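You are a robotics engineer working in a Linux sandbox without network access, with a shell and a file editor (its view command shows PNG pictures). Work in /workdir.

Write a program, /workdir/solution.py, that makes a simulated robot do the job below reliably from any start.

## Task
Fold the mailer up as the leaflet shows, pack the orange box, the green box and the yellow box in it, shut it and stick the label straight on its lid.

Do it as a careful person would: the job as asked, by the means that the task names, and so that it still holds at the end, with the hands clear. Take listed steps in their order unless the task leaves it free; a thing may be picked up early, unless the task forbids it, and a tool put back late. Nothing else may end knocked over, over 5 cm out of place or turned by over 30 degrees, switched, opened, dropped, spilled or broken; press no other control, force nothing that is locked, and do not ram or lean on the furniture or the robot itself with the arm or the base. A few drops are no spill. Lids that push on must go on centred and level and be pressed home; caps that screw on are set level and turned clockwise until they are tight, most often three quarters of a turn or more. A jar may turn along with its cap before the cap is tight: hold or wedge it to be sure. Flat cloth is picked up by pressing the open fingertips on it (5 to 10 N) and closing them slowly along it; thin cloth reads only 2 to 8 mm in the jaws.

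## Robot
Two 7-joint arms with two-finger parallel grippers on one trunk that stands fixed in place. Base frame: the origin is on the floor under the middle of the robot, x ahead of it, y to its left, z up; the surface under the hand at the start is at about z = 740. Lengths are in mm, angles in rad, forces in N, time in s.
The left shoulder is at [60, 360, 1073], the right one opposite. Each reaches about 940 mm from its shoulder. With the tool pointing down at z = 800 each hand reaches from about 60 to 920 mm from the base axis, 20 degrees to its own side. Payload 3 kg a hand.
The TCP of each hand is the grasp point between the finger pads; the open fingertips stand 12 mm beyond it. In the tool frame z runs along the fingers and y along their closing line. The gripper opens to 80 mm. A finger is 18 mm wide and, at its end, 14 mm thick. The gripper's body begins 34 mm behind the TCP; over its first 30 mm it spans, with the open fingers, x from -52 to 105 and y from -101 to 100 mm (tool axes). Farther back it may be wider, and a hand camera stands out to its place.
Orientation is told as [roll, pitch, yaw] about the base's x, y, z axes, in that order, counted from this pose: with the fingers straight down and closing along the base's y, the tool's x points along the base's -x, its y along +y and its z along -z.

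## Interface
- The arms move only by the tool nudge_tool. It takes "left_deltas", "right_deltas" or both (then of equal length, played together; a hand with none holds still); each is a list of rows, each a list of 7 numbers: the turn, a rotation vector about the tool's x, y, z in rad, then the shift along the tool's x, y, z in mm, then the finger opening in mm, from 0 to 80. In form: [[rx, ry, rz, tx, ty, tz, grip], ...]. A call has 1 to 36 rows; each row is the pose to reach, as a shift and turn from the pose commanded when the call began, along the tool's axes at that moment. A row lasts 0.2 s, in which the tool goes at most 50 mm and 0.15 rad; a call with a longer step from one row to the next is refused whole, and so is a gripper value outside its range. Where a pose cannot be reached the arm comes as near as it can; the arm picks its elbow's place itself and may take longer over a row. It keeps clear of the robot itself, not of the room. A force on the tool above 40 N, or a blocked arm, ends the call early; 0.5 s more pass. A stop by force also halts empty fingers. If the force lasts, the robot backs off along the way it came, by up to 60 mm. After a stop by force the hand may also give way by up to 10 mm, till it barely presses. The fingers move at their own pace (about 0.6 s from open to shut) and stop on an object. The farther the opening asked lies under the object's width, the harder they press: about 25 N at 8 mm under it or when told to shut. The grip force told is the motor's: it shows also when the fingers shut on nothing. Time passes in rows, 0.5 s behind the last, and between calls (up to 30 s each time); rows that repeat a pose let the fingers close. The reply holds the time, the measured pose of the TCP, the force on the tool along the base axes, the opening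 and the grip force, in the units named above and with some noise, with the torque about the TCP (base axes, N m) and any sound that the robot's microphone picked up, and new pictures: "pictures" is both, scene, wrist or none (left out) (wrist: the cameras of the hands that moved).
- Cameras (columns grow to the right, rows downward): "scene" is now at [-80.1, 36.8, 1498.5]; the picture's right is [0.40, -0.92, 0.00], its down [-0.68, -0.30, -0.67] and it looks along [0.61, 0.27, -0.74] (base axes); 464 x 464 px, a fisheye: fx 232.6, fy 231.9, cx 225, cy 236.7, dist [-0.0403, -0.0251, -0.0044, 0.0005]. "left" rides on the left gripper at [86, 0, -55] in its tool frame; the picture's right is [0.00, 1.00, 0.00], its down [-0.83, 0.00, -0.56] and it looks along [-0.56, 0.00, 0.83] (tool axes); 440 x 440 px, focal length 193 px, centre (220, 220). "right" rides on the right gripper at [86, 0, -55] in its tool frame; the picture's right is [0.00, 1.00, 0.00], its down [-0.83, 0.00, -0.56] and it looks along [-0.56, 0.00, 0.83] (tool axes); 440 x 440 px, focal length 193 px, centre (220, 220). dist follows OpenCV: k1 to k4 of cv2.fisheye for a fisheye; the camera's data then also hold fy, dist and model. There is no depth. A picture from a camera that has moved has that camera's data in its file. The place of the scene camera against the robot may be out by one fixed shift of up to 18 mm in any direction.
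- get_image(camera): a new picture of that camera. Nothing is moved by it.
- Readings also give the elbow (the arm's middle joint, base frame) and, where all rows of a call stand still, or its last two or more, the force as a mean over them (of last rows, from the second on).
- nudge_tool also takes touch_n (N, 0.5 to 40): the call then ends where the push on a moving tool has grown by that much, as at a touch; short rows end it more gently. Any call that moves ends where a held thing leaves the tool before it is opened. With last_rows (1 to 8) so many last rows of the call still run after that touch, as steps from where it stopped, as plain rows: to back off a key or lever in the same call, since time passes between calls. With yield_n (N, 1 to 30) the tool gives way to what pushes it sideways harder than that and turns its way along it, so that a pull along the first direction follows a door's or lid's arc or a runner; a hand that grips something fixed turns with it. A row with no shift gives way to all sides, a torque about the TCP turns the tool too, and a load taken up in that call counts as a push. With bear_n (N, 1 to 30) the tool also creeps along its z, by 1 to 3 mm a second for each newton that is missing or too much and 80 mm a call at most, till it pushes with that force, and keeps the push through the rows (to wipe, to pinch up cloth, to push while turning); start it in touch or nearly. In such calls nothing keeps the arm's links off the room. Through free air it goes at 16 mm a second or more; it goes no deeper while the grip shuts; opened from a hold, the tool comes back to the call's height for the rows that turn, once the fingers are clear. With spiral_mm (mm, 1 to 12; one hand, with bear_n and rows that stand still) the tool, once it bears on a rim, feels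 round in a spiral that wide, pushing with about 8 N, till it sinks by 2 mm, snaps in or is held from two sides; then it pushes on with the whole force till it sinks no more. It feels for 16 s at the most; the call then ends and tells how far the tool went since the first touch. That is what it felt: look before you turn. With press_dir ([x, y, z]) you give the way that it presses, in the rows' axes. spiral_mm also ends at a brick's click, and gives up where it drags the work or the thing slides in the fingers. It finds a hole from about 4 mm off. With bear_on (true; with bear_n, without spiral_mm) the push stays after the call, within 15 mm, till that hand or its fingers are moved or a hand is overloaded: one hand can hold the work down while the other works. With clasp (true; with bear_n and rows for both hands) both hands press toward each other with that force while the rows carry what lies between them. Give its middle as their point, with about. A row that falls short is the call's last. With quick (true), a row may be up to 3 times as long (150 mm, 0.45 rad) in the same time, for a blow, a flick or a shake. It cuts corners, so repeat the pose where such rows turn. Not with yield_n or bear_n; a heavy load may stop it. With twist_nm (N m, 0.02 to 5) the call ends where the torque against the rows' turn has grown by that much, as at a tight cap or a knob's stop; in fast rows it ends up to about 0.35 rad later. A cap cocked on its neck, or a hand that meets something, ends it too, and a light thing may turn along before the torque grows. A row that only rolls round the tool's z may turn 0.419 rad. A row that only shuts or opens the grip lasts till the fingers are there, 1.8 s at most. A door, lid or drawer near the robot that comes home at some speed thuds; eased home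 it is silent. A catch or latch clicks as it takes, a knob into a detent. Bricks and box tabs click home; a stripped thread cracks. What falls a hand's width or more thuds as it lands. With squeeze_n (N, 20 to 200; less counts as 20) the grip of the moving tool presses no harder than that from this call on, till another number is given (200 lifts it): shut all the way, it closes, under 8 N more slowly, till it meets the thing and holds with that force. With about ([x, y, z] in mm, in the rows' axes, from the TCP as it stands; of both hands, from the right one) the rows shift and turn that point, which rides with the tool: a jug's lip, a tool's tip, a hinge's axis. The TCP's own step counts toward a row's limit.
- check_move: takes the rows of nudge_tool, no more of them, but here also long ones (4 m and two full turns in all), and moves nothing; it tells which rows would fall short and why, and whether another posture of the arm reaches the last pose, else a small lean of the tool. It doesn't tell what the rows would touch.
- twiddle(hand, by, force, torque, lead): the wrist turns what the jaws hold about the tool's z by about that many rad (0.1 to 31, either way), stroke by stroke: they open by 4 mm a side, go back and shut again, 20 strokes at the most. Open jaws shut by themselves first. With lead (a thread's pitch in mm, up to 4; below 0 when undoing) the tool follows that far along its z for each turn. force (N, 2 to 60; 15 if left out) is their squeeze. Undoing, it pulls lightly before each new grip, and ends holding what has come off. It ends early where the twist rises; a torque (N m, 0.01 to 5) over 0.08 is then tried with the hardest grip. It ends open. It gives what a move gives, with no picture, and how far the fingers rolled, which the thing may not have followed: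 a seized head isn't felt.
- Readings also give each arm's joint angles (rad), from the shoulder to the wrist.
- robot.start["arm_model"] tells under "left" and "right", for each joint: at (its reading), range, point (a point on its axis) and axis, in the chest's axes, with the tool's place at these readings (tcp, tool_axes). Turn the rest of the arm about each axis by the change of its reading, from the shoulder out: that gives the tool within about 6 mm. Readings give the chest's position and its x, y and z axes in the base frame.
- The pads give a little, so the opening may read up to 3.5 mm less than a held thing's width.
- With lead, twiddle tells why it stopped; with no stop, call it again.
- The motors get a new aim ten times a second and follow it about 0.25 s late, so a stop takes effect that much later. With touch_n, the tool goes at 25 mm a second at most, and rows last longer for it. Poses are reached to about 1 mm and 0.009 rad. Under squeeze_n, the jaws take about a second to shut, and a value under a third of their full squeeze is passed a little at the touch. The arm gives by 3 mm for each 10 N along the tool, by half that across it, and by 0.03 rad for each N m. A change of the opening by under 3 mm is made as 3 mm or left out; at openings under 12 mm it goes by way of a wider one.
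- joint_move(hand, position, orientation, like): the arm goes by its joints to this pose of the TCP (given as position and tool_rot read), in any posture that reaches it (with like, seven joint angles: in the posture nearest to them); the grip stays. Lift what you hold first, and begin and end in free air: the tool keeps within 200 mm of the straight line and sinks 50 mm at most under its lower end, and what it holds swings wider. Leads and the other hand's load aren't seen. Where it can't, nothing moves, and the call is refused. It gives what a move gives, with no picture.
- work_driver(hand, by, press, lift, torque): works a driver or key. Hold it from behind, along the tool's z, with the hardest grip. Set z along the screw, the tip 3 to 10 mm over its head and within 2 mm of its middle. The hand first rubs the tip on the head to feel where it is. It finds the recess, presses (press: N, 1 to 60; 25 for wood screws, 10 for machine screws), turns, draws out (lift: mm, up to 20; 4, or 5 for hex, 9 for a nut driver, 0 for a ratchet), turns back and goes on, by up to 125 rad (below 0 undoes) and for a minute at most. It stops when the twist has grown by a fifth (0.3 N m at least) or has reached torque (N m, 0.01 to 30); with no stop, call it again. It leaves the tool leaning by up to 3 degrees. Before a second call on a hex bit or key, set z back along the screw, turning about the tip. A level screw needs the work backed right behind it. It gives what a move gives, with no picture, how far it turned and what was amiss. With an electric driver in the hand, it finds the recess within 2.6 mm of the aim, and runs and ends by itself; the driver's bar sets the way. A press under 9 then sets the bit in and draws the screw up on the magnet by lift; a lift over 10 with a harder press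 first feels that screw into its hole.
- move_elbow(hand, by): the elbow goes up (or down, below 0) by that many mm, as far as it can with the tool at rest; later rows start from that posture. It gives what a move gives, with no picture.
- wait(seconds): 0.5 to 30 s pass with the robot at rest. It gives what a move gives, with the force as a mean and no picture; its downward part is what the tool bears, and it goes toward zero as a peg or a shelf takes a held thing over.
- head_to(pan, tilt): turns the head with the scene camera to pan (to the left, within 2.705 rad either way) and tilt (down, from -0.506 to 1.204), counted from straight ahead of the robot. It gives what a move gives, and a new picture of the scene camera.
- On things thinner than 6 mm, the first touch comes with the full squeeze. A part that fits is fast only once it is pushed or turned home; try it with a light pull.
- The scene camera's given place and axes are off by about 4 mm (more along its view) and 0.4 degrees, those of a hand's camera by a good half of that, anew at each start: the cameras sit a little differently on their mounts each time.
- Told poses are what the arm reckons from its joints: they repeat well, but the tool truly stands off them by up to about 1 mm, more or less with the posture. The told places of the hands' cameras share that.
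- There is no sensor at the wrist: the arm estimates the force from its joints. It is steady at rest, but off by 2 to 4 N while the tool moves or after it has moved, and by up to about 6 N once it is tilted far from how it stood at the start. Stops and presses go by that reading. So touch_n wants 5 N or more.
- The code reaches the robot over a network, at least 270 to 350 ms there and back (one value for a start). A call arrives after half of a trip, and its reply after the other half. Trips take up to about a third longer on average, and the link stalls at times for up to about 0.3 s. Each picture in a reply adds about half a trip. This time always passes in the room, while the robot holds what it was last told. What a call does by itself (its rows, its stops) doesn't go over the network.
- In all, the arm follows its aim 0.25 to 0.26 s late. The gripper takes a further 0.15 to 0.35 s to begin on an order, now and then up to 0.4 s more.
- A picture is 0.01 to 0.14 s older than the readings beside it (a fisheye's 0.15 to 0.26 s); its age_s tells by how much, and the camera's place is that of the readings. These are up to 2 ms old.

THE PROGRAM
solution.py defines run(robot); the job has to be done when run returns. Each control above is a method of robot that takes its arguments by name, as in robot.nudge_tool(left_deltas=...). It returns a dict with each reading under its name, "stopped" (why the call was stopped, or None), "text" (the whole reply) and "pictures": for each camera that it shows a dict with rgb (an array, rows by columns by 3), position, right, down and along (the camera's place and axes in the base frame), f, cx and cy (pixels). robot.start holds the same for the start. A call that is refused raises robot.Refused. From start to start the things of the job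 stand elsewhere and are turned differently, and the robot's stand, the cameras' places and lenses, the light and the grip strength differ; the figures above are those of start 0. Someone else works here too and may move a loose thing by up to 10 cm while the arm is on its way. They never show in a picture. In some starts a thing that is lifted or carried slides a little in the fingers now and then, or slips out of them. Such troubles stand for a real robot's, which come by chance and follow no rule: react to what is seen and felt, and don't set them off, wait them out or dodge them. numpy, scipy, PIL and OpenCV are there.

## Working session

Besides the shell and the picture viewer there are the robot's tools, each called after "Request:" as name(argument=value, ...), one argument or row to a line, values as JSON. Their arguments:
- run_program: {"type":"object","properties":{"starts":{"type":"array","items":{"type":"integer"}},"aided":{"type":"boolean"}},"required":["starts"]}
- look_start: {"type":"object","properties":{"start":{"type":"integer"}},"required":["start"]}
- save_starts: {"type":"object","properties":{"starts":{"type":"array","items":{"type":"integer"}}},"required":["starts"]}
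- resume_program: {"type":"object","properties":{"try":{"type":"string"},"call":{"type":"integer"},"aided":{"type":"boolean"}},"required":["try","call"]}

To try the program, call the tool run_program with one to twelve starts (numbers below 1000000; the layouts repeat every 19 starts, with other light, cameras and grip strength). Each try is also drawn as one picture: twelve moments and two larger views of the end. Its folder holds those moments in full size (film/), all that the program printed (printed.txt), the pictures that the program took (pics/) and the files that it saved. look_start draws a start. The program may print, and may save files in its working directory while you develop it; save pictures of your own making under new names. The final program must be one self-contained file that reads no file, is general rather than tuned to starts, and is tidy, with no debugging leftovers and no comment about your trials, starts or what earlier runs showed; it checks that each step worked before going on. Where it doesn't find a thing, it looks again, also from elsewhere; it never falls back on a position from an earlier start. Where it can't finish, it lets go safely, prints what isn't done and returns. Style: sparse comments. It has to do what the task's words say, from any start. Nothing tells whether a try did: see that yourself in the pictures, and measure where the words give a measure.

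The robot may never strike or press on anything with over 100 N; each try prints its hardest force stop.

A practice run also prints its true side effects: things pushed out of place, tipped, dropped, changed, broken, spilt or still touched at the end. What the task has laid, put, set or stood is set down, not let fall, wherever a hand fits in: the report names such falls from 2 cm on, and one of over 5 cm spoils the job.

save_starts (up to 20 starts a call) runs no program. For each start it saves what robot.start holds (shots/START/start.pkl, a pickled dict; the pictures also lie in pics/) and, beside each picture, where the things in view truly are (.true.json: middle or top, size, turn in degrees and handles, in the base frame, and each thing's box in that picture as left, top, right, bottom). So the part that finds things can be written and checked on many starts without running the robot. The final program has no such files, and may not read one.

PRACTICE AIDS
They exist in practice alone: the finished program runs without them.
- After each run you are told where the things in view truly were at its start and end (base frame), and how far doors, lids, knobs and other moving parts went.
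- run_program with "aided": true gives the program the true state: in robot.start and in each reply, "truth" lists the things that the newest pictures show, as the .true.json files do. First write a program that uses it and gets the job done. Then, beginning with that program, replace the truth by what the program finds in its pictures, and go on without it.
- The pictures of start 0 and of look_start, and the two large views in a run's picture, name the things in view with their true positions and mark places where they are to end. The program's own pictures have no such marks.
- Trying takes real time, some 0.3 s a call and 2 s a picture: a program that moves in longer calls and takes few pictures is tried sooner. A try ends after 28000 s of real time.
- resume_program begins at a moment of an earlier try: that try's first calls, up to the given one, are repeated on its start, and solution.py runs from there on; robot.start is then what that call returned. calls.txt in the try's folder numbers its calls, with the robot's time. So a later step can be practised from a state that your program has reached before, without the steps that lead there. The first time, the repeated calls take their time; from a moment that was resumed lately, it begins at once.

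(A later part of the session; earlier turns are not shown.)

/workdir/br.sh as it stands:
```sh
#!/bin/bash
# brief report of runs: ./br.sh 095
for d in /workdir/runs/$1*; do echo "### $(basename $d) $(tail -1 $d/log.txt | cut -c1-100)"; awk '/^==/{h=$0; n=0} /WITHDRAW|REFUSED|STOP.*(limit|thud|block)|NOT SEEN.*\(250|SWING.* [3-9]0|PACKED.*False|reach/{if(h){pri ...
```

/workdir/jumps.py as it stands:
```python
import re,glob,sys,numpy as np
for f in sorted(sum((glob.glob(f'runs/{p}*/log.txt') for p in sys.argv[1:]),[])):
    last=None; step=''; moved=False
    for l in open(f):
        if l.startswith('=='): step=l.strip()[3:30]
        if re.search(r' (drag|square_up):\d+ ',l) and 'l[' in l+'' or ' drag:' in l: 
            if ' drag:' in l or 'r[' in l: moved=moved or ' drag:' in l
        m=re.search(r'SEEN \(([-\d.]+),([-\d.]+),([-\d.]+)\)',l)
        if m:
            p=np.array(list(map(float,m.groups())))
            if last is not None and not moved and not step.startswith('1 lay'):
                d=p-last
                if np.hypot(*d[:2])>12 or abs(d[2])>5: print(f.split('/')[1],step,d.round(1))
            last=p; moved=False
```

Request:
run_program(
  starts=[136,137,138,139,140,141,142,143,144,145,146,147],
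  aided=true,
)

```text
start 136: the program ran to its end; ended at 1087 s after 314 calls; force stops 0; side effects: none; picture: runs/135_start136/film.png
truly, at the start (base frame, mm): mailer middle [415.0, 44.0, 741.0], turned -103.0 degrees; orange box middle [535.0, -328.0, 756.0], turned 80.0 degrees; mailer inside top [419.0, 43.0, 743.0], turned -103.0 degrees; green box middle [453.0, -309.0, 756.0], turned 73.0 degrees; yellow box middle [371.0, -290.0, 756.0], turned 79.0 degrees; label middle [548.0, 419.0, 815.0], turned -97.0 degrees; mailer left back ear middle [537.0, 142.0, 741.0], turned to 0.0 degrees (shut 90.0, open 0.0); mailer left wall top middle [455.0, 214.0, 741.0], turned to 0.0 degrees (shut 90.0, open 0.0); mailer left outer wall middle [446.0, 175.0, 741.0], turned to 0.0 degrees (shut 90.0, open 0.0); mailer left inner wall middle [463.0, 252.0, 741.0], turned to 0.0 degrees (shut 90.0, open 0.0); mailer left lid wing middle [631.0, 112.0, 741.0], turned to 0.0 degrees (shut 90.0, open 0.0); mailer back wall middle [511.0, 22.0, 741.0], turned to -0.0 degrees (shut 90.0, open 0.0); service kit board middle [452.0, -309.0, 744.0], turned 77.0 degrees; mailer left front ear middle [349.0, 185.0, 741.0], turned to -0.0 degrees (shut 90.0, open 0.0); mailer lid middle [605.0, 0.0, 741.0], turned to -0.0 degrees (shut 90.0, open 0.0); label feeder middle [574.0, 416.0, 777.0], turned -97.0 degrees
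truly, at the end (base frame, mm): label middle [487.0, 55.0, 814.0], turned -91.0 degrees; mailer left wall top middle [491.0, 151.0, 814.0], turned to 92.3 degrees (shut 90.0, open 0.0); mailer left lid wing middle [492.0, 143.0, 785.0], turned to 90.3 degrees (shut 90.0, open 0.0); mailer left outer wall middle [491.0, 155.0, 778.0], turned to 89.6 degrees (shut 90.0, open 0.0); mailer left inner wall middle [491.0, 147.0, 778.0], turned to 87.1 degrees (shut 90.0, open 0.0); mailer lid middle [490.0, 56.0, 812.0], turned to 91.5 degrees (shut 90.0, open 0.0); service kit board middle [452.0, -309.0, 744.0], turned 77.0 degrees; label feeder middle [574.0, 416.0, 777.0], turned -97.0 degrees; mailer back wall middle [551.0, 56.0, 778.0], turned to 90.7 degrees (shut 90.0, open 0.0); mailer front wall middle [428.0, 57.0, 778.0], turned to 89.6 degrees (shut 90.0, open 0.0); mailer right wall top middle [489.0, -39.0, 815.0], turned to 79.5 degrees (shut 90.0, open 0.0); mailer right outer wall middle [489.0, -42.0, 778.0], turned to 89.7 degrees (shut 90.0, open 0.0); mailer right inner wall middle [489.0, -35.0, 780.0], turned to 99.8 degrees (shut 90.0, open 0.0)
truly, parts that move: mailer left back ear turns from 90 (shut) to 0 (open) degrees: 0 at the start, -19.4 to 146.9 on the way, 89.6 at the end; mailer left wall top turns from 90 (shut) to 0 (open) degrees: 0 at the start, -0.9 to 94.3 on the way, 92.3 at the end; mailer left outer wall turns from 90 (shut) to 0 (open) degrees: 0 at the start, -0.6 to 90.4 on the way, 89.6 at the end; mailer left inner wall turns from 90 (shut) to 0 (open) degrees: 0 at the start, 0 to 131.7 on the way, 87.1 at the end; mailer left lid wing turns from 90 (shut) to 0 (open) degrees: 0 at the start, -1.4 to 155.2 on the way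, 90.3 at the end; mailer back wall turns from 90 (shut) to 0 (open) degrees: -0 at the start, -0 to 144.6 on the way, 90.7 at the end; mailer left front ear turns from 90 (shut) to 0 (open) degrees: -0 at the start, -47.8 to 145.6 on the way, 89.6 at the end; mailer lid turns from 90 (shut) to 0 (open) degrees: -0 at the start, -3.4 to 91.5 on the way, 91.5 at the end
done

start 137: the program ran to its end; ended at 1059 s after 306 calls; force stops 0; side effects: none; picture: runs/135_start137/film.png
truly, at the start (base frame, mm): mailer middle [518.0, 72.0, 741.0], turned -101.0 degrees; orange box middle [513.0, -297.0, 756.0], turned -102.0 degrees; mailer inside top [522.0, 71.0, 743.0], turned -101.0 degrees; green box middle [594.0, -318.0, 756.0], turned -109.0 degrees; yellow box middle [676.0, -340.0, 756.0], turned -103.0 degrees; label middle [610.0, 390.0, 815.0], turned -115.0 degrees; service kit board middle [595.0, -319.0, 744.0], turned -105.0 degrees; mailer right inner wall middle [476.0, -138.0, 741.0], turned to 0.0 degrees (shut 90.0, open 0.0); mailer right wall top middle [483.0, -100.0, 741.0], turned to 0.0 degrees (shut 90.0, open 0.0); mailer left back ear middle [637.0, 173.0, 741.0], turned to 0.0 degrees (shut 90.0, open 0.0); mailer right outer wall middle [491.0, -61.0, 741.0], turned to 0.0 degrees (shut 90.0, open 0.0); mailer left outer wall middle [545.0, 204.0, 741.0], turned to 0.0 degrees (shut 90.0, open 0.0); mailer left wall top middle [553.0, 243.0, 741.0], turned to 0.0 degrees (shut 90.0, open 0.0); mailer right back ear middle [588.0, -68.0, 741.0], turned to 0.0 degrees (shut 90.0, open 0.0); mailer left inner wall middle [561.0, 282.0, 741.0], turned to 0.0 degrees (shut 90.0, open 0.0); label feeder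 middle [634.0, 379.0, 777.0], turned -115.0 degrees
truly, at the end (base frame, mm): label middle [488.0, 78.0, 814.0], turned -91.0 degrees; mailer left wall top middle [491.0, 175.0, 815.0], turned to 88.7 degrees (shut 90.0, open 0.0); mailer right wall top middle [490.0, -16.0, 815.0], turned to 79.8 degrees (shut 90.0, open 0.0); mailer left lid wing middle [492.0, 166.0, 785.0], turned to 90.2 degrees (shut 90.0, open 0.0); mailer left outer wall middle [491.0, 178.0, 778.0], turned to 89.6 degrees (shut 90.0, open 0.0); mailer right lid wing middle [492.0, -8.0, 785.0], turned to 89.5 degrees (shut 90.0, open 0.0); mailer left inner wall middle [491.0, 171.0, 779.0], turned to 90.7 degrees (shut 90.0, open 0.0); mailer right outer wall middle [490.0, -19.0, 778.0], turned to 89.7 degrees (shut 90.0, open 0.0); mailer right inner wall middle [491.0, -12.0, 780.0], turned to 99.5 degrees (shut 90.0, open 0.0); label feeder middle [634.0, 380.0, 777.0], turned -115.0 degrees; mailer lid middle [491.0, 79.0, 812.0], turned to 91.5 degrees (shut 90.0, open 0.0); mailer back wall middle [552.0, 79.0, 778.0], turned to 90.7 degrees (shut 90.0, open 0.0); mailer front wall middle [429.0, 80.0, 778.0], turned to 89.5 degrees (shut 90.0, open 0.0); service kit board middle [595.0, -319.0, 744.0], turned -105.0 degrees
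truly, parts that move: mailer right inner wall turns from 90 (shut) to 0 (open) degrees: 0 at the start, 0 to 130.3 on the way, 99.5 at the end; mailer right wall top turns from 90 (shut) to 0 (open) degrees: 0 at the start, -1 to 80.5 on the way, 79.8 at the end; mailer left back ear turns from 90 (shut) to 0 (open) degrees: 0 at the start, -18.7 to 146.9 on the way, 89.6 at the end; mailer right outer wall turns from 90 (shut) to 0 (open) degrees: 0 at the start, -1.8 to 90.4 on the way, 89.7 at the end; mailer left outer wall turns from 90 (shut) to 0 (open) degrees: 0 at the start, -0.2 to 90.4 on the way, 89.6 at the end; mailer left wall top turns from 90 (shut) to 0 (open) degrees: 0 at the start, -0.9 to 91.1 on the way, 88.7 at the end; mailer right back ear turns from 90 (shut) to 0 (open) degrees: 0 at the start, -19.3 to 149.7 on the way, 89.6 at the end; mailer left inner wall turns from 90 (shut) to 0 (open) degrees: 0 at the start, 0 to 133.4 on the way, 90.7 at the end
done

start 138: the program ran to its end; ended at 1087 s after 313 calls; force stops 0; side effects: none; picture: runs/135_start138/film.png
truly, at the start (base frame, mm): mailer middle [454.0, 56.0, 741.0], turned -129.0 degrees; orange box middle [655.0, -366.0, 756.0], turned 61.0 degrees; mailer inside top [458.0, 54.0, 743.0], turned -129.0 degrees; green box middle [584.0, -322.0, 756.0], turned 54.0 degrees; yellow box middle [512.0, -278.0, 756.0], turned 60.0 degrees; label middle [552.0, 417.0, 815.0], turned -109.0 degrees; mailer left inner wall middle [589.0, 222.0, 741.0], turned to 0.0 degrees (shut 90.0, open 0.0); mailer left wall top middle [565.0, 192.0, 741.0], turned to 0.0 degrees (shut 90.0, open 0.0); mailer left outer wall middle [540.0, 161.0, 741.0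], turned to 0.0 degrees (shut 90.0, open 0.0); label feeder middle [577.0, 409.0, 777.0], turned -109.0 degrees; service kit board middle [583.0, -322.0, 744.0], turned 58.0 degrees; mailer left front ear middle [457.0, 212.0, 741.0], turned to -0.0 degrees (shut 90.0, open 0.0); mailer left back ear middle [607.0, 90.0, 741.0], turned to 0.0 degrees (shut 90.0, open 0.0); mailer right lid wing middle [533.0, -155.0, 741.0], turned to 0.0 degrees (shut 90.0, open 0.0); mailer left lid wing middle [678.0, 22.0, 741.0], turned to 0.0 degrees (shut 90.0, open 0.0); mailer tuck flap middle [677.0, -125.0, 741.0], turned to -0.0 degrees (shut 90.0, open 0.0)
truly, at the end (base frame, mm): label middle [478.0, 104.0, 814.0], turned -89.0 degrees; label feeder middle [577.0, 409.0, 777.0], turned -109.0 degrees; service kit board middle [583.0, -321.0, 744.0], turned 58.0 degrees; mailer left wall top middle [475.0, 201.0, 815.0], turned to 89.4 degrees (shut 90.0, open 0.0); mailer right wall top middle [479.0, 10.0, 815.0], turned to 90.1 degrees (shut 90.0, open 0.0); mailer left outer wall middle [475.0, 204.0, 778.0], turned to 89.6 degrees (shut 90.0, open 0.0); mailer right outer wall middle [479.0, 7.0, 778.0], turned to 89.6 degrees (shut 90.0, open 0.0); mailer left lid wing middle [477.0, 193.0, 785.0], turned to 89.2 degrees (shut 90.0, open 0.0); mailer left inner wall middle [475.0, 197.0, 779.0], turned to 90.0 degrees (shut 90.0, open 0.0); mailer right inner wall middle [479.0, 14.0, 779.0], turned to 89.3 degrees (shut 90.0, open 0.0); mailer lid middle [477.0, 106.0, 812.0], turned to 91.5 degrees (shut 90.0, open 0.0); mailer back wall middle [538.0, 107.0, 778.0], turned to 90.7 degrees (shut 90.0, open 0.0); mailer front wall middle [415.0, 104.0, 778.0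], turned to 89.4 degrees (shut 90.0, open 0.0)
truly, parts that move: mailer left inner wall turns from 90 (shut) to 0 (open) degrees: 0 at the start, 0 to 133.6 on the way, 90 at the end; mailer left wall top turns from 90 (shut) to 0 (open) degrees: 0 at the start, -1.2 to 91.7 on the way, 89.4 at the end; mailer left outer wall turns from 90 (shut) to 0 (open) degrees: 0 at the start, -1.1 to 90.4 on the way, 89.6 at the end; mailer left front ear turns from 90 (shut) to 0 (open) degrees: -0 at the start, -52.5 to 147.7 on the way, 89.6 at the end; mailer left back ear turns from 90 (shut) to 0 (open) degrees: 0 at the start, -18.6 to 144.1 on the way, 89.6 at the end; mailer right lid wing turns from 90 (shut) to 0 (open) degrees: 0 at the start, -2.7 to 154.5 on the way, 90.4 at the end; mailer left lid wing turns from 90 (shut) to 0 (open) degrees: 0 at the start, 0 to 163.8 on the way, 89.2 at the end; mailer tuck flap turns from 90 (shut) to 0 (open) degrees: -0 at the start, -1.2 to 113.6 on the way, 89 at the end
done

start 139: the program ran to its end; ended at 1047 s after 304 calls; force stops 0; side effects: none; picture: runs/135_start139/film.png
truly, at the start (base frame, mm): mailer middle [523.0, 58.0, 741.0], turned -118.0 degrees; orange box middle [451.0, -262.0, 756.0], turned -98.0 degrees; mailer inside top [527.0, 57.0, 743.0], turned -118.0 degrees; green box middle [533.0, -278.0, 756.0], turned -105.0 degrees; yellow box middle [616.0, -293.0, 756.0], turned -99.0 degrees; label middle [588.0, 479.0, 815.0], turned -79.0 degrees; service kit board middle [534.0, -278.0, 744.0], turned -101.0 degrees; mailer left inner wall middle [622.0, 248.0, 741.0], turned to 0.0 degrees (shut 90.0, open 0.0); mailer left wall top middle [604.0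, 213.0, 741.0], turned to 0.0 degrees (shut 90.0, open 0.0); mailer left outer wall middle [586.0, 178.0, 741.0], turned to 0.0 degrees (shut 90.0, open 0.0); mailer left front ear middle [494.0, 212.0, 741.0], turned to -0.0 degrees (shut 90.0, open 0.0); mailer right lid wing middle [643.0, -133.0, 741.0], turned to 0.0 degrees (shut 90.0, open 0.0); mailer right inner wall middle [424.0, -131.0, 741.0], turned to 0.0 degrees (shut 90.0, open 0.0); mailer right back ear middle [552.0, -95.0, 741.0], turned to 0.0 degrees (shut 90.0, open 0.0); mailer left back ear middle [666.0, 122.0, 741.0], turned to 0.0 degrees (shut 90.0, open 0.0); mailer right wall top middle [442.0, -97.0, 741.0], turned to 0.0 degrees (shut 90.0, open 0.0)
truly, at the end (base frame, mm): label middle [450.0, 107.0, 814.0], turned -92.0 degrees; label feeder middle [613.0, 484.0, 777.0], turned -79.0 degrees; service kit board middle [534.0, -278.0, 744.0], turned -101.0 degrees; mailer right wall top middle [449.0, 11.0, 815.0], turned to 83.0 degrees (shut 90.0, open 0.0); mailer left wall top middle [455.0, 201.0, 814.0], turned to 91.9 degrees (shut 90.0, open 0.0); mailer left outer wall middle [455.0, 204.0, 778.0], turned to 89.6 degrees (shut 90.0, open 0.0); mailer right outer wall middle [449.0, 7.0, 778.0], turned to 89.7 degrees (shut 90.0, open 0.0); mailer left lid wing middle [456.0, 193.0, 785.0], turned to 90.3 degrees (shut 90.0, open 0.0); mailer right inner wall middle [450.0, 15.0, 779.0], turned to 96.4 degrees (shut 90.0, open 0.0); mailer left inner wall middle [455.0, 197.0, 778.0], turned to 87.6 degrees (shut 90.0, open 0.0); mailer lid middle [453.0, 106.0, 812.0], turned to 91.5 degrees (shut 90.0, open 0.0); mailer back wall middle [513.0, 104.0, 778.0], turned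 to 90.7 degrees (shut 90.0, open 0.0); mailer front wall middle [390.0, 108.0, 778.0], turned to 89.6 degrees (shut 90.0, open 0.0)
truly, parts that move: mailer left inner wall turns from 90 (shut) to 0 (open) degrees: 0 at the start, 0 to 134.3 on the way, 87.6 at the end; mailer left wall top turns from 90 (shut) to 0 (open) degrees: 0 at the start, -1.1 to 94.2 on the way, 91.9 at the end; mailer left outer wall turns from 90 (shut) to 0 (open) degrees: 0 at the start, -0.8 to 90.5 on the way, 89.6 at the end; mailer left front ear turns from 90 (shut) to 0 (open) degrees: -0 at the start, -45.9 to 153.3 on the way, 89.6 at the end; mailer right lid wing turns from 90 (shut) to 0 (open) degrees: 0 at the start, -2.8 to 154.3 on the way, 90.3 at the end; mailer right inner wall turns from 90 (shut) to 0 (open) degrees: 0 at the start, 0 to 130.5 on the way, 96.4 at the end; mailer right back ear turns from 90 (shut) to 0 (open) degrees: 0 at the start, -18.8 to 150.9 on the way, 89.6 at the end; mailer left back ear turns from 90 (shut) to 0 (open) degrees: 0 at the start, -18.8 to 146.5 on the way, 89.6 at the end
done

start 140: the program ran to its end; ended at 1037 s after 290 calls; force stops 0; side effects: none; picture: runs/135_start140/film.png
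truly, at the start (base frame, mm): mailer middle [571.0, -93.0, 741.0], turned -115.0 degrees; orange box middle [587.0, -420.0, 756.0], turned -79.0 degrees; mailer inside top [574.0, -95.0, 743.0], turned -115.0 degrees; green box middle [670.0, -408.0, 756.0], turned -86.0 degrees; yellow box middle [753.0, -395.0, 756.0], turned -80.0 degrees; label middle [662.0, 282.0, 815.0], turned -86.0 degrees; mailer right inner wall middle [479.0, -287.0, 741.0], turned to 0.0 degrees (shut 90.0, open 0.0); mailer left front ear middle [536.0, 59.0, 741.0], turned to -0.0 degrees (shut 90.0, open 0.0); mailer left outer wall middle [629.0, 28.0, 741.0], turned to 0.0 degrees (shut 90.0, open 0.0); mailer left wall top middle [646.0, 64.0, 741.0], turned to 0.0 degrees (shut 90.0, open 0.0); mailer right wall top middle [495.0, -251.0, 741.0], turned to 0.0 degrees (shut 90.0, open 0.0); mailer front wall middle [482.0, -51.0, 741.0], turned to 0.0 degrees (shut 90.0, open 0.0); mailer left inner wall middle [663.0, 100.0, 741.0], turned to 0.0 degrees (shut 90.0, open 0.0); mailer right outer wall middle [513.0, -215.0, 741.0], turned to 0.0 degrees (shut 90.0, open 0.0); mailer right front ear middle [431.0, -163.0, 741.0], turned to -0.0 degrees (shut 90.0, open 0.0); mailer left back ear middle [711.0, -24.0, 741.0], turned to 0.0 degrees (shut 90.0, open 0.0)
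truly, at the end (base frame, mm): label middle [489.0, -89.0, 814.0], turned -91.0 degrees; mailer left wall top middle [492.0, 5.0, 815.0], turned to 78.4 degrees (shut 90.0, open 0.0); mailer left outer wall middle [492.0, 9.0, 778.0], turned to 89.7 degrees (shut 90.0, open 0.0); mailer left inner wall middle [492.0, 1.0, 780.0], turned to 100.9 degrees (shut 90.0, open 0.0); mailer lid middle [491.0, -90.0, 812.0], turned to 91.5 degrees (shut 90.0, open 0.0); mailer back wall middle [551.0, -91.0, 778.0], turned to 90.7 degrees (shut 90.0, open 0.0); mailer front wall middle [428.0, -89.0, 778.0], turned to 89.5 degrees (shut 90.0, open 0.0); service kit board middle [671.0, -408.0, 744.0], turned -82.0 degrees; label feeder middle [688.0, 284.0, 777.0], turned -86.0 degrees; mailer right wall top middle [488.0, -185.0, 815.0], turned to 79.3 degrees (shut 90.0, open 0.0); mailer right outer wall middle [488.0, -188.0, 778.0], turned to 89.7 degrees (shut 90.0, open 0.0); mailer right inner wall middle [489.0, -181.0, 780.0], turned to 100.0 degrees (shut 90.0, open 0.0)
truly, parts that move: mailer right inner wall turns from 90 (shut) to 0 (open) degrees: 0 at the start, 0 to 131.1 on the way, 100 at the end; mailer left front ear turns from 90 (shut) to 0 (open) degrees: -0 at the start, -40.2 to 148.2 on the way, 89.6 at the end; mailer left outer wall turns from 90 (shut) to 0 (open) degrees: 0 at the start, 0 to 90.4 on the way, 89.7 at the end; mailer left wall top turns from 90 (shut) to 0 (open) degrees: 0 at the start, -1.1 to 81 on the way, 78.4 at the end; mailer right wall top turns from 90 (shut) to 0 (open) degrees: 0 at the start, -1 to 80.7 on the way, 79.3 at the end; mailer front wall turns from 90 (shut) to 0 (open) degrees: 0 at the start, 0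 to 151.3 on the way, 89.5 at the end; mailer left inner wall turns from 90 (shut) to 0 (open) degrees: 0 at the start, 0 to 133.7 on the way, 100.9 at the end; mailer right outer wall turns from 90 (shut) to 0 (open) degrees: 0 at the start, -3.1 to 90.4 on the way, 89.7 at the end
done

start 141: the program ran to its end; ended at 1045 s after 301 calls; force stops 0; side effects: none; picture: runs/135_start141/film.png
truly, at the start (base frame, mm): mailer middle [518.0, -83.0, 741.0], turned -77.0 degrees; orange box middle [575.0, -469.0, 756.0], turned -56.0 degrees; mailer inside top [521.0, -82.0, 743.0], turned -77.0 degrees; green box middle [647.0, -427.0, 756.0], turned -63.0 degrees; yellow box middle [719.0, -384.0, 756.0], turned -57.0 degrees; label middle [648.0, 320.0, 815.0], turned -73.0 degrees; mailer right inner wall middle [564.0, -292.0, 741.0], turned to 0.0 degrees (shut 90.0, open 0.0); mailer left front ear middle [397.0, 15.0, 741.0], turned to -0.0 degrees (shut 90.0, open 0.0); mailer right front ear middle [450.0, -224.0, 741.0], turned to -0.0 degrees (shut 90.0, open 0.0); mailer right wall top middle [556.0, -254.0, 741.0], turned to 0.0 degrees (shut 90.0, open 0.0); mailer left outer wall middle [488.0, 49.0, 741.0], turned to 0.0 degrees (shut 90.0, open 0.0); mailer left wall top middle [480.0, 87.0, 741.0], turned to 0.0 degrees (shut 90.0, open 0.0); mailer left inner wall middle [471.0, 126.0, 741.0], turned to 0.0 degrees (shut 90.0, open 0.0); mailer right outer wall middle [547.0, -215.0, 741.0], turned to 0.0 degrees (shut 90.0, open 0.0); service kit board middle [648.0, -426.0, 744.0], turned -59.0 degrees; mailer front wall middle [422.0, -104.0, 741.0], turned to 0.0 degrees (shut 90.0, open 0.0)
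truly, at the end (base frame, mm): label middle [495.0, -68.0, 814.0], turned -89.0 degrees; label feeder middle [672.0, 328.0, 777.0], turned -73.0 degrees; service kit board middle [648.0, -426.0, 744.0], turned -59.0 degrees; mailer left wall top middle [494.0, 27.0, 815.0], turned to 78.8 degrees (shut 90.0, open 0.0); mailer right wall top middle [500.0, -164.0, 815.0], turned to 80.0 degrees (shut 90.0, open 0.0); mailer left outer wall middle [494.0, 30.0, 778.0], turned to 89.7 degrees (shut 90.0, open 0.0); mailer right outer wall middle [500.0, -167.0, 778.0], turned to 89.7 degrees (shut 90.0, open 0.0); mailer left inner wall middle [494.0, 23.0, 780.0], turned to 100.6 degrees (shut 90.0, open 0.0); mailer right inner wall middle [500.0, -160.0, 780.0], turned to 99.3 degrees (shut 90.0, open 0.0); mailer lid middle [498.0, -69.0, 812.0], turned to 91.5 degrees (shut 90.0, open 0.0); mailer back wall middle [558.0, -67.0, 778.0], turned to 90.7 degrees (shut 90.0, open 0.0); mailer front wall middle [435.0, -71.0, 778.0], turned to 89.4 degrees (shut 90.0, open 0.0)
truly, parts that move: mailer right inner wall turns from 90 (shut) to 0 (open) degrees: 0 at the start, 0 to 131.4 on the way, 99.3 at the end; mailer left front ear turns from 90 (shut) to 0 (open) degrees: -0 at the start, -41.1 to 144.5 on the way, 89.6 at the end; mailer right front ear turns from 90 (shut) to 0 (open) degrees: -0 at the start, -41.1 to 155.2 on the way, 89.6 at the end; mailer right wall top turns from 90 (shut) to 0 (open) degrees: 0 at the start, -1 to 80.7 on the way, 80 at the end; mailer left outer wall turns from 90 (shut) to 0 (open) degrees: 0 at the start, -0.1 to 90.4 on the way, 89.7 at the end; mailer left wall top turns from 90 (shut) to 0 (open) degrees: 0 at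 the start, -0.9 to 81.7 on the way, 78.8 at the end; mailer left inner wall turns from 90 (shut) to 0 (open) degrees: 0 at the start, 0 to 135.6 on the way, 100.6 at the end; mailer right outer wall turns from 90 (shut) to 0 (open) degrees: 0 at the start, -1.7 to 90.5 on the way, 89.7 at the end
done

start 142: the program ran to its end; ended at 1065 s after 311 calls; force stops 0; side effects: none; picture: runs/135_start142/film.png
truly, at the start (base frame, mm): mailer middle [379.0, -63.0, 741.0], turned -89.0 degrees; orange box middle [602.0, -343.0, 756.0], turned 115.0 degrees; mailer inside top [383.0, -63.0, 743.0], turned -89.0 degrees; green box middle [524.0, -374.0, 756.0], turned 108.0 degrees; yellow box middle [446.0, -405.0, 756.0], turned 114.0 degrees; label middle [501.0, 381.0, 815.0], turned -83.0 degrees; service kit board middle [523.0, -375.0, 744.0], turned 112.0 degrees; mailer right inner wall middle [383.0, -277.0, 741.0], turned to 0.0 degrees (shut 90.0, open 0.0); mailer right wall top middle [383.0, -238.0, 741.0], turned to 0.0 degrees (shut 90.0, open 0.0); mailer right back ear middle [478.0, -183.0, 741.0], turned to 0.0 degrees (shut 90.0, open 0.0); mailer right outer wall middle [382.0, -198.0, 741.0], turned to 0.0 degrees (shut 90.0, open 0.0); mailer right lid wing middle [576.0, -173.0, 741.0], turned to 0.0 degrees (shut 90.0, open 0.0); mailer left outer wall middle [376.0, 72.0, 741.0], turned to 0.0 degrees (shut 90.0, open 0.0); mailer left wall top middle [376.0, 112.0, 741.0], turned to 0.0 degrees (shut 90.0, open 0.0); mailer left back ear middle [473.0, 62.0, 741.0], turned to 0.0 degrees (shut 90.0, open 0.0); mailer left inner wall middle [375.0, 151.0, 741.0], turned to 0.0 degrees (shut 90.0, open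 0.0)
truly, at the end (base frame, mm): label middle [418.0, -21.0, 814.0], turned -91.0 degrees; mailer left wall top middle [423.0, 74.0, 814.0], turned to 91.1 degrees (shut 90.0, open 0.0); mailer left lid wing middle [425.0, 66.0, 785.0], turned to 89.6 degrees (shut 90.0, open 0.0); mailer left outer wall middle [423.0, 78.0, 778.0], turned to 89.6 degrees (shut 90.0, open 0.0); mailer lid middle [422.0, -21.0, 812.0], turned to 91.5 degrees (shut 90.0, open 0.0); service kit board middle [523.0, -375.0, 744.0], turned 112.0 degrees; mailer back wall middle [483.0, -22.0, 778.0], turned to 90.7 degrees (shut 90.0, open 0.0); mailer front wall middle [360.0, -20.0, 778.0], turned to 89.2 degrees (shut 90.0, open 0.0); label feeder middle [527.0, 384.0, 777.0], turned -83.0 degrees; mailer right wall top middle [420.0, -116.0, 815.0], turned to 84.6 degrees (shut 90.0, open 0.0); mailer right outer wall middle [420.0, -120.0, 778.0], turned to 89.6 degrees (shut 90.0, open 0.0); mailer right inner wall middle [420.0, -112.0, 779.0], turned to 94.9 degrees (shut 90.0, open 0.0)
truly, parts that move: mailer right inner wall turns from 90 (shut) to 0 (open) degrees: 0 at the start, 0 to 134.6 on the way, 94.9 at the end; mailer right wall top turns from 90 (shut) to 0 (open) degrees: 0 at the start, -1.1 to 85.7 on the way, 84.6 at the end; mailer right back ear turns from 90 (shut) to 0 (open) degrees: 0 at the start, -18.1 to 147 on the way, 89.6 at the end; mailer right outer wall turns from 90 (shut) to 0 (open) degrees: 0 at the start, -3 to 90.4 on the way, 89.6 at the end; mailer right lid wing turns from 90 (shut) to 0 (open) degrees: 0 at the start, -3.1 to 154.7 on the way, 89.9 at the end; mailer left outer wall turns from 90 (shut) to 0 (open) degrees: 0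 at the start, -0.9 to 90.3 on the way, 89.6 at the end; mailer left wall top turns from 90 (shut) to 0 (open) degrees: 0 at the start, -0.8 to 94.9 on the way, 91.1 at the end; mailer left back ear turns from 90 (shut) to 0 (open) degrees: 0 at the start, -18.1 to 144.9 on the way, 89.6 at the end
done

start 143: the program ran to its end; ended at 999 s after 286 calls; force stops 0; side effects: none; picture: runs/135_start143/film.png
truly, at the start (base frame, mm): mailer middle [550.0, 70.0, 741.0], turned -55.0 degrees; orange box middle [550.0, -244.0, 756.0], turned -86.0 degrees; mailer inside top [553.0, 73.0, 743.0], turned -55.0 degrees; green box middle [634.0, -243.0, 756.0], turned -93.0 degrees; yellow box middle [718.0, -242.0, 756.0], turned -87.0 degrees; label middle [663.0, 475.0, 815.0], turned -93.0 degrees; mailer left wall top middle [448.0, 213.0, 741.0], turned to 0.0 degrees (shut 90.0, open 0.0); mailer left outer wall middle [471.0, 180.0, 741.0], turned to 0.0 degrees (shut 90.0, open 0.0); mailer left inner wall middle [425.0, 245.0, 741.0], turned to 0.0 degrees (shut 90.0, open 0.0); mailer left back ear middle [557.0, 226.0, 741.0], turned to 0.0 degrees (shut 90.0, open 0.0); mailer left front ear middle [400.0, 114.0, 741.0], turned to -0.0 degrees (shut 90.0, open 0.0); service kit board middle [635.0, -243.0, 744.0], turned -89.0 degrees; mailer right front ear middle [542.0, -86.0, 741.0], turned to -0.0 degrees (shut 90.0, open 0.0); mailer back wall middle [629.0, 127.0, 741.0], turned to -0.0 degrees (shut 90.0, open 0.0); mailer left lid wing middle [642.0, 276.0, 741.0], turned to 0.0 degrees (shut 90.0, open 0.0); mailer right inner wall middle [674.0, -104.0, 741.0], turned to 0.0 degrees (shut 90.0, open 0.0)
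truly, at the end (base frame, mm): label middle [501.0, 109.0, 814.0], turned -90.0 degrees; mailer right wall top middle [500.0, 12.0, 815.0], turned to 80.9 degrees (shut 90.0, open 0.0); mailer right lid wing middle [501.0, 20.0, 785.0], turned to 90.6 degrees (shut 90.0, open 0.0); mailer right outer wall middle [500.0, 8.0, 778.0], turned to 89.7 degrees (shut 90.0, open 0.0); mailer right inner wall middle [500.0, 15.0, 780.0], turned to 98.5 degrees (shut 90.0, open 0.0); mailer lid middle [501.0, 107.0, 812.0], turned to 91.5 degrees (shut 90.0, open 0.0); label feeder middle [689.0, 474.0, 777.0], turned -93.0 degrees; mailer back wall middle [562.0, 106.0, 778.0], turned to 90.7 degrees (shut 90.0, open 0.0); mailer front wall middle [439.0, 107.0, 778.0], turned to 89.4 degrees (shut 90.0, open 0.0); service kit board middle [635.0, -243.0, 744.0], turned -89.0 degrees; mailer left wall top middle [502.0, 202.0, 815.0], turned to 80.9 degrees (shut 90.0, open 0.0); mailer left outer wall middle [502.0, 205.0, 778.0], turned to 89.7 degrees (shut 90.0, open 0.0); mailer left lid wing middle [503.0, 194.0, 785.0], turned to 89.7 degrees (shut 90.0, open 0.0); mailer left inner wall middle [502.0, 198.0, 780.0], turned to 98.4 degrees (shut 90.0, open 0.0)
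truly, parts that move: mailer left wall top turns from 90 (shut) to 0 (open) degrees: 0 at the start, -0.9 to 83.2 on the way, 80.9 at the end; mailer left outer wall turns from 90 (shut) to 0 (open) degrees: 0 at the start, -0.8 to 90.5 on the way, 89.7 at the end; mailer left inner wall turns from 90 (shut) to 0 (open) degrees: 0 at the start, 0 to 134.7 on the way, 98.4 at the end; mailer left back ear turns from 90 (shut) to 0 (open) degrees: 0 at the start, -19.3 to 147 on the way, 89.6 at the end; mailer left front ear turns from 90 (shut) to 0 (open) degrees: -0 at the start, -51.7 to 151.4 on the way, 89.6 at the end; mailer right front ear turns from 90 (shut) to 0 (open) degrees: -0 at the start, -51.7 to 149.5 on the way, 89.6 at the end; mailer back wall turns from 90 (shut) to 0 (open) degrees: -0 at the start, -0 to 144.5 on the way, 90.7 at the end; mailer left lid wing turns from 90 (shut) to 0 (open) degrees: 0 at the start, -0.1 to 154.5 on the way, 89.7 at the end
done

start 144: the program ran to its end; ended at 1152 s after 330 calls; force stops 0; side effects: none; picture: runs/135_start144/film.png
truly, at the start (base frame, mm): mailer middle [569.0, -42.0, 741.0], turned -61.0 degrees; orange box middle [620.0, -495.0, 756.0], turned 28.0 degrees; mailer inside top [572.0, -40.0, 743.0], turned -61.0 degrees; green box middle [584.0, -419.0, 756.0], turned 21.0 degrees; yellow box middle [548.0, -343.0, 756.0], turned 27.0 degrees; label middle [651.0, 325.0, 815.0], turned -71.0 degrees; service kit board middle [584.0, -418.0, 744.0], turned 25.0 degrees; mailer left outer wall middle [502.0, 75.0, 741.0], turned to 0.0 degrees (shut 90.0, open 0.0); mailer left front ear middle [424.0, 17.0, 741.0], turned to -0.0 degrees (shut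 90.0, open 0.0); mailer left wall top middle [483.0, 110.0, 741.0], turned to 0.0 degrees (shut 90.0, open 0.0); mailer left inner wall middle [464.0, 144.0, 741.0], turned to 0.0 degrees (shut 90.0, open 0.0); mailer right front ear middle [545.0, -197.0, 741.0], turned to -0.0 degrees (shut 90.0, open 0.0); mailer front wall middle [483.0, -90.0, 741.0], turned to 0.0 degrees (shut 90.0, open 0.0); mailer left back ear middle [593.0, 112.0, 741.0], turned to 0.0 degrees (shut 90.0, open 0.0); mailer right inner wall middle [674.0, -229.0, 741.0], turned to 0.0 degrees (shut 90.0, open 0.0); mailer right wall top middle [654.0, -195.0, 741.0], turned to 0.0 degrees (shut 90.0, open 0.0)
truly, at the end (base frame, mm): label middle [485.0, 3.0, 814.0], turned -89.0 degrees; service kit board middle [574.0, -421.0, 744.0], turned 29.0 degrees; label feeder middle [676.0, 333.0, 777.0], turned -71.0 degrees; mailer left wall top middle [484.0, 98.0, 814.0], turned to 92.4 degrees (shut 90.0, open 0.0); mailer right wall top middle [487.0, -93.0, 815.0], turned to 80.7 degrees (shut 90.0, open 0.0); mailer left outer wall middle [483.0, 101.0, 778.0], turned to 89.6 degrees (shut 90.0, open 0.0); mailer right outer wall middle [487.0, -96.0, 778.0], turned to 89.7 degrees (shut 90.0, open 0.0); mailer left lid wing middle [485.0, 89.0, 785.0], turned to 90.4 degrees (shut 90.0, open 0.0); mailer left inner wall middle [484.0, 94.0, 778.0], turned to 87.0 degrees (shut 90.0, open 0.0); mailer right inner wall middle [487.0, -89.0, 780.0], turned to 98.7 degrees (shut 90.0, open 0.0); mailer lid middle [486.0, 2.0, 812.0], turned to 91.5 degrees (shut 90.0, open 0.0); mailer back wall middle [546.0, 4.0, 778.0], turned to 90.7 degrees (shut 90.0, open 0.0); mailer front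 wall middle [424.0, 1.0, 778.0], turned to 89.6 degrees (shut 90.0, open 0.0)
truly, parts that move: mailer left outer wall turns from 90 (shut) to 0 (open) degrees: 0 at the start, -0.4 to 90.4 on the way, 89.6 at the end; mailer left front ear turns from 90 (shut) to 0 (open) degrees: -0 at the start, -43.2 to 148.3 on the way, 89.6 at the end; mailer left wall top turns from 90 (shut) to 0 (open) degrees: 0 at the start, -1.3 to 94.2 on the way, 92.4 at the end; mailer left inner wall turns from 90 (shut) to 0 (open) degrees: 0 at the start, 0 to 132.5 on the way, 87 at the end; mailer right front ear turns from 90 (shut) to 0 (open) degrees: -0 at the start, -43.2 to 150.1 on the way, 89.6 at the end; mailer front wall turns from 90 (shut) to 0 (open) degrees: 0 at the start, 0 to 152.1 on the way, 89.6 at the end; mailer left back ear turns from 90 (shut) to 0 (open) degrees: 0 at the start, -16.9 to 146.7 on the way, 89.6 at the end; mailer right inner wall turns from 90 (shut) to 0 (open) degrees: 0 at the start, 0 to 134.1 on the way, 98.7 at the end
done

start 145: the program ran to its end; ended at 1073 s after 313 calls; force stops 0; side effects: none; picture: runs/135_start145/film.png
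truly, at the start (base frame, mm): mailer middle [383.0, -130.0, 741.0], turned -106.0 degrees; orange box middle [579.0, -443.0, 756.0], turned 115.0 degrees; mailer inside top [387.0, -131.0, 743.0], turned -106.0 degrees; green box middle [501.0, -474.0, 756.0], turned 108.0 degrees; yellow box middle [423.0, -505.0, 756.0], turned 114.0 degrees; label middle [508.0, 277.0, 815.0], turned -85.0 degrees; mailer left back ear middle [510.0, -39.0, 741.0], turned to 0.0 degrees (shut 90.0, open 0.0); mailer left lid wing middle [602.0, -75.0, 741.0], turned to 0.0 degrees (shut 90.0, open 0.0); mailer back wall middle [477.0, -157.0, 741.0], turned to -0.0 degrees (shut 90.0, open 0.0); mailer lid middle [570.0, -185.0, 741.0], turned to -0.0 degrees (shut 90.0, open 0.0); mailer left outer wall middle [421.0, 0.0, 741.0], turned to 0.0 degrees (shut 90.0, open 0.0); mailer left wall top middle [432.0, 38.0, 741.0], turned to 0.0 degrees (shut 90.0, open 0.0); mailer left inner wall middle [444.0, 76.0, 741.0], turned to 0.0 degrees (shut 90.0, open 0.0); mailer tuck flap middle [659.0, -211.0, 741.0], turned to -0.0 degrees (shut 90.0, open 0.0); mailer right lid wing middle [537.0, -294.0, 741.0], turned to 0.0 degrees (shut 90.0, open 0.0); mailer right back ear middle [441.0, -275.0, 741.0], turned to 0.0 degrees (shut 90.0, open 0.0)
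truly, at the end (base frame, mm): label middle [431.0, -114.0, 814.0], turned -91.0 degrees; mailer left wall top middle [434.0, -18.0, 814.0], turned to 91.7 degrees (shut 90.0, open 0.0); mailer left lid wing middle [435.0, -27.0, 785.0], turned to 89.6 degrees (shut 90.0, open 0.0); mailer left outer wall middle [434.0, -15.0, 778.0], turned to 89.6 degrees (shut 90.0, open 0.0); mailer lid middle [433.0, -114.0, 812.0], turned to 91.5 degrees (shut 90.0, open 0.0); service kit board middle [500.0, -475.0, 744.0], turned 112.0 degrees; mailer back wall middle [493.0, -115.0, 778.0], turned to 90.7 degrees (shut 90.0, open 0.0); label feeder middle [534.0, 280.0, 777.0], turned -85.0 degrees; mailer front wall middle [370.0, -113.0, 778.0], turned to 89.4 degrees (shut 90.0, open 0.0); mailer right wall top middle [430.0, -209.0, 815.0], turned to 81.3 degrees (shut 90.0, open 0.0); mailer right outer wall middle [430.0, -212.0, 778.0], turned to 89.7 degrees (shut 90.0, open 0.0); mailer right inner wall middle [430.0, -205.0, 780.0], turned to 98.0 degrees (shut 90.0, open 0.0)
truly, parts that move: mailer left back ear turns from 90 (shut) to 0 (open) degrees: 0 at the start, -18.7 to 148 on the way, 89.5 at the end; mailer left lid wing turns from 90 (shut) to 0 (open) degrees: 0 at the start, -0.3 to 153.7 on the way, 89.6 at the end; mailer back wall turns from 90 (shut) to 0 (open) degrees: -0 at the start, -0 to 144.3 on the way, 90.7 at the end; mailer lid turns from 90 (shut) to 0 (open) degrees: -0 at the start, -3.5 to 91.5 on the way, 91.5 at the end; mailer left outer wall turns from 90 (shut) to 0 (open) degrees: 0 at the start, -1 to 90.4 on the way, 89.6 at the end; mailer left wall top turns from 90 (shut) to 0 (open) degrees: 0 at the start, -0.9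 to 94.2 on the way, 91.7 at the end; mailer left inner wall turns from 90 (shut) to 0 (open) degrees: 0 at the start, 0 to 133.8 on the way, 87.7 at the end; mailer tuck flap turns from 90 (shut) to 0 (open) degrees: -0 at the start, -6 to 113.8 on the way, 88.5 at the end
done

start 146: the program ran to its end; ended at 1059 s after 300 calls; force stops 0; side effects: none; picture: runs/135_start146/film.png
truly, at the start (base frame, mm): mailer middle [548.0, 58.0, 741.0], turned -111.0 degrees; orange box middle [532.0, -319.0, 756.0], turned -99.0 degrees; mailer inside top [551.0, 57.0, 743.0], turned -111.0 degrees; green box middle [614.0, -337.0, 756.0], turned -106.0 degrees; yellow box middle [696.0, -354.0, 756.0], turned -100.0 degrees; label middle [664.0, 386.0, 815.0], turned -103.0 degrees; mailer left front ear middle [502.0, 207.0, 741.0], turned to -0.0 degrees (shut 90.0, open 0.0); mailer left outer wall middle [597.0, 184.0, 741.0], turned to 0.0 degrees (shut 90.0, open 0.0); mailer front wall middle [457.0, 93.0, 741.0], turned to 0.0 degrees (shut 90.0, open 0.0); mailer left wall top middle [611.0, 221.0, 741.0], turned to 0.0 degrees (shut 90.0, open 0.0); mailer left inner wall middle [625.0, 258.0, 741.0], turned to 0.0 degrees (shut 90.0, open 0.0); mailer right inner wall middle [470.0, -142.0, 741.0], turned to 0.0 degrees (shut 90.0, open 0.0); service kit board middle [615.0, -337.0, 744.0], turned -102.0 degrees; mailer right wall top middle [484.0, -105.0, 741.0], turned to 0.0 degrees (shut 90.0, open 0.0); mailer left back ear middle [682.0, 137.0, 741.0], turned to 0.0 degrees (shut 90.0, open 0.0); mailer right back ear middle [593.0, -91.0, 741.0], turned to 0.0 degrees (shut 90.0, open 0.0)
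truly, at the end (base frame, mm): label middle [488.0, 54.0, 814.0], turned -90.0 degrees; service kit board middle [615.0, -337.0, 744.0], turned -102.0 degrees; label feeder middle [690.0, 380.0, 777.0], turned -103.0 degrees; mailer right wall top middle [491.0, -42.0, 815.0], turned to 81.5 degrees (shut 90.0, open 0.0); mailer left wall top middle [490.0, 148.0, 815.0], turned to 88.7 degrees (shut 90.0, open 0.0); mailer right outer wall middle [491.0, -45.0, 778.0], turned to 89.7 degrees (shut 90.0, open 0.0); mailer left outer wall middle [490.0, 152.0, 778.0], turned to 89.6 degrees (shut 90.0, open 0.0); mailer right inner wall middle [491.0, -38.0, 780.0], turned to 97.8 degrees (shut 90.0, open 0.0); mailer left lid wing middle [491.0, 141.0, 785.0], turned to 89.2 degrees (shut 90.0, open 0.0); mailer left inner wall middle [490.0, 144.0, 779.0], turned to 90.7 degrees (shut 90.0, open 0.0); mailer lid middle [491.0, 53.0, 812.0], turned to 91.5 degrees (shut 90.0, open 0.0); mailer back wall middle [552.0, 54.0, 778.0], turned to 90.7 degrees (shut 90.0, open 0.0); mailer front wall middle [429.0, 53.0, 778.0], turned to 89.4 degrees (shut 90.0, open 0.0)
truly, parts that move: mailer left front ear turns from 90 (shut) to 0 (open) degrees: -0 at the start, -48.5 to 151.5 on the way, 89.6 at the end; mailer left outer wall turns from 90 (shut) to 0 (open) degrees: 0 at the start, -0.4 to 90.4 on the way, 89.6 at the end; mailer front wall turns from 90 (shut) to 0 (open) degrees: 0 at the start, 0 to 152.2 on the way, 89.4 at the end; mailer left wall top turns from 90 (shut) to 0 (open) degrees: 0 at the start, -0.9 to 92.5 on the way, 88.7 at the end; mailer left inner wall turns from 90 (shut) to 0 (open) degrees: 0 at the start, 0 to 130.3 on the way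, 90.7 at the end; mailer right inner wall turns from 90 (shut) to 0 (open) degrees: 0 at the start, 0 to 130.8 on the way, 97.8 at the end; mailer right wall top turns from 90 (shut) to 0 (open) degrees: 0 at the start, -1 to 82.6 on the way, 81.5 at the end; mailer left back ear turns from 90 (shut) to 0 (open) degrees: 0 at the start, -18.9 to 145.1 on the way, 89.6 at the end
done

start 147: the program ran to its end; ended at 1012 s after 285 calls; force stops 1, the hardest at 40 N; side effects: none; picture: runs/135_start147/film.png
truly, at the start (base frame, mm): mailer middle [508.0, -35.0, 741.0], turned -110.0 degrees; orange box middle [547.0, -487.0, 756.0], turned -61.0 degrees; mailer inside top [511.0, -37.0, 743.0], turned -110.0 degrees; green box middle [623.0, -450.0, 756.0], turned -68.0 degrees; yellow box middle [698.0, -413.0, 756.0], turned -62.0 degrees; label middle [601.0, 272.0, 815.0], turned -74.0 degrees; mailer left front ear middle [460.0, 113.0, 741.0], turned to -0.0 degrees (shut 90.0, open 0.0); mailer left outer wall middle [555.0, 91.0, 741.0], turned to 0.0 degrees (shut 90.0, open 0.0); mailer front wall middle [416.0, -1.0, 741.0], turned to 0.0 degrees (shut 90.0, open 0.0); mailer left wall top middle [568.0, 129.0, 741.0], turned to 0.0 degrees (shut 90.0, open 0.0); mailer left inner wall middle [582.0, 165.0, 741.0], turned to 0.0 degrees (shut 90.0, open 0.0); mailer left back ear middle [641.0, 46.0, 741.0], turned to 0.0 degrees (shut 90.0, open 0.0); mailer back wall middle [600.0, -69.0, 741.0], turned to -0.0 degrees (shut 90.0, open 0.0); mailer right front ear middle [374.0, -116.0, 741.0], turned to -0.0 degrees (shut 90.0, open 0.0); label feeder middle [626.0, 279.0, 777.0], turned -74.0 degrees; mailer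 right outer wall middle [460.0, -162.0, 741.0], turned to 0.0 degrees (shut 90.0, open 0.0)
truly, at the end (base frame, mm): label middle [494.0, -131.0, 814.0], turned -89.0 degrees; mailer left wall top middle [490.0, -35.0, 815.0], turned to 76.1 degrees (shut 90.0, open 0.0); mailer left outer wall middle [490.0, -32.0, 778.0], turned to 89.8 degrees (shut 90.0, open 0.0); mailer left inner wall middle [490.0, -39.0, 780.0], turned to 103.2 degrees (shut 90.0, open 0.0); mailer lid middle [492.0, -130.0, 812.0], turned to 91.5 degrees (shut 90.0, open 0.0); service kit board middle [623.0, -450.0, 744.0], turned -64.0 degrees; mailer back wall middle [553.0, -129.0, 778.0], turned to 90.7 degrees (shut 90.0, open 0.0); mailer front wall middle [430.0, -131.0, 778.0], turned to 89.4 degrees (shut 90.0, open 0.0); label feeder middle [626.0, 279.0, 777.0], turned -74.0 degrees; mailer right wall top middle [493.0, -225.0, 814.0], turned to 94.6 degrees (shut 90.0, open 0.0); mailer right lid wing middle [494.0, -217.0, 785.0], turned to 90.4 degrees (shut 90.0, open 0.0); mailer right outer wall middle [493.0, -229.0, 778.0], turned to 89.7 degrees (shut 90.0, open 0.0); mailer right inner wall middle [493.0, -221.0, 778.0], turned to 84.8 degrees (shut 90.0, open 0.0)
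truly, parts that move: mailer left front ear turns from 90 (shut) to 0 (open) degrees: -0 at the start, -44.8 to 146.7 on the way, 89.6 at the end; mailer left outer wall turns from 90 (shut) to 0 (open) degrees: 0 at the start, -0.7 to 90.4 on the way, 89.8 at the end; mailer front wall turns from 90 (shut) to 0 (open) degrees: 0 at the start, 0 to 151.2 on the way, 89.4 at the end; mailer left wall top turns from 90 (shut) to 0 (open) degrees: 0 at the start, -1.3 to 80.5 on the way, 76.1 at the end; mailer left inner wall turns from 90 (shut) to 0 (open) degrees: 0 at the start, 0 to 133.7 on the way, 103.2 at the end; mailer left back ear turns from 90 (shut) to 0 (open) degrees: 0 at the start, -19 to 147.7 on the way, 90 at the end; mailer back wall turns from 90 (shut) to 0 (open) degrees: -0 at the start, -0 to 144.3 on the way, 90.7 at the end; mailer right front ear turns from 90 (shut) to 0 (open) degrees: -0 at the start, -44.8 to 150.6 on the way, 89.6 at the end
done
```

```bash
cd /workdir && ./br.sh 135 170; python3 jumps.py 135
```

```text
### 135_start136 DONE
### 135_start137 DONE
### 135_start138 DONE
### 135_start139 DONE
### 135_start140 DONE
### 135_start141 DONE
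== 13 pack the yellow box call 204
211 t=728 pack:1343  r[18] e=199.9,-135.6,-10.1 w=0.0 STOP row 4 (right hand): the held thing left the tool; the commanded pose is now the heard: thud
   WITHDRAW row 4 (right hand): the held thing left the tool; pack:1343 peek:813 fly:745
   PACKED yellow False (array([ 191., -308.,   16.]), -70.0, 0)
### 135_start142 DONE
### 135_start143 DONE
### 135_start144 DONE
== 13 pack the yellow box call 214
222 t=767 pack:1346  r[9] e=-8.0,-104.4,68.7 w=0.0 STOP row 3 (right hand): the held thing left the tool; the commanded pose is now the heard: thud
   WITHDRAW row 3 (right hand): the held thing left the tool; pack:1346
   PACKED yellow False (array([ -25., -157.,    8.]), 22.0, 0)
   WITHDRAW there is no room to take the yellow box pack:1337 pick:1309 choose_grip:1227
   PACKED yellow False (array([ -25., -158.,    8.]), 22.0, 0)
### 135_start145 DONE
### 135_start146 DONE
### 135_start147 DONE
== 10 fold and lock the right wall call 147
169 t=610 latch_wall:1174  r[6] e=1.3,-1.6,0.9 w=9.0 g=40 STOP row 6 (left hand): F 40 N 
```

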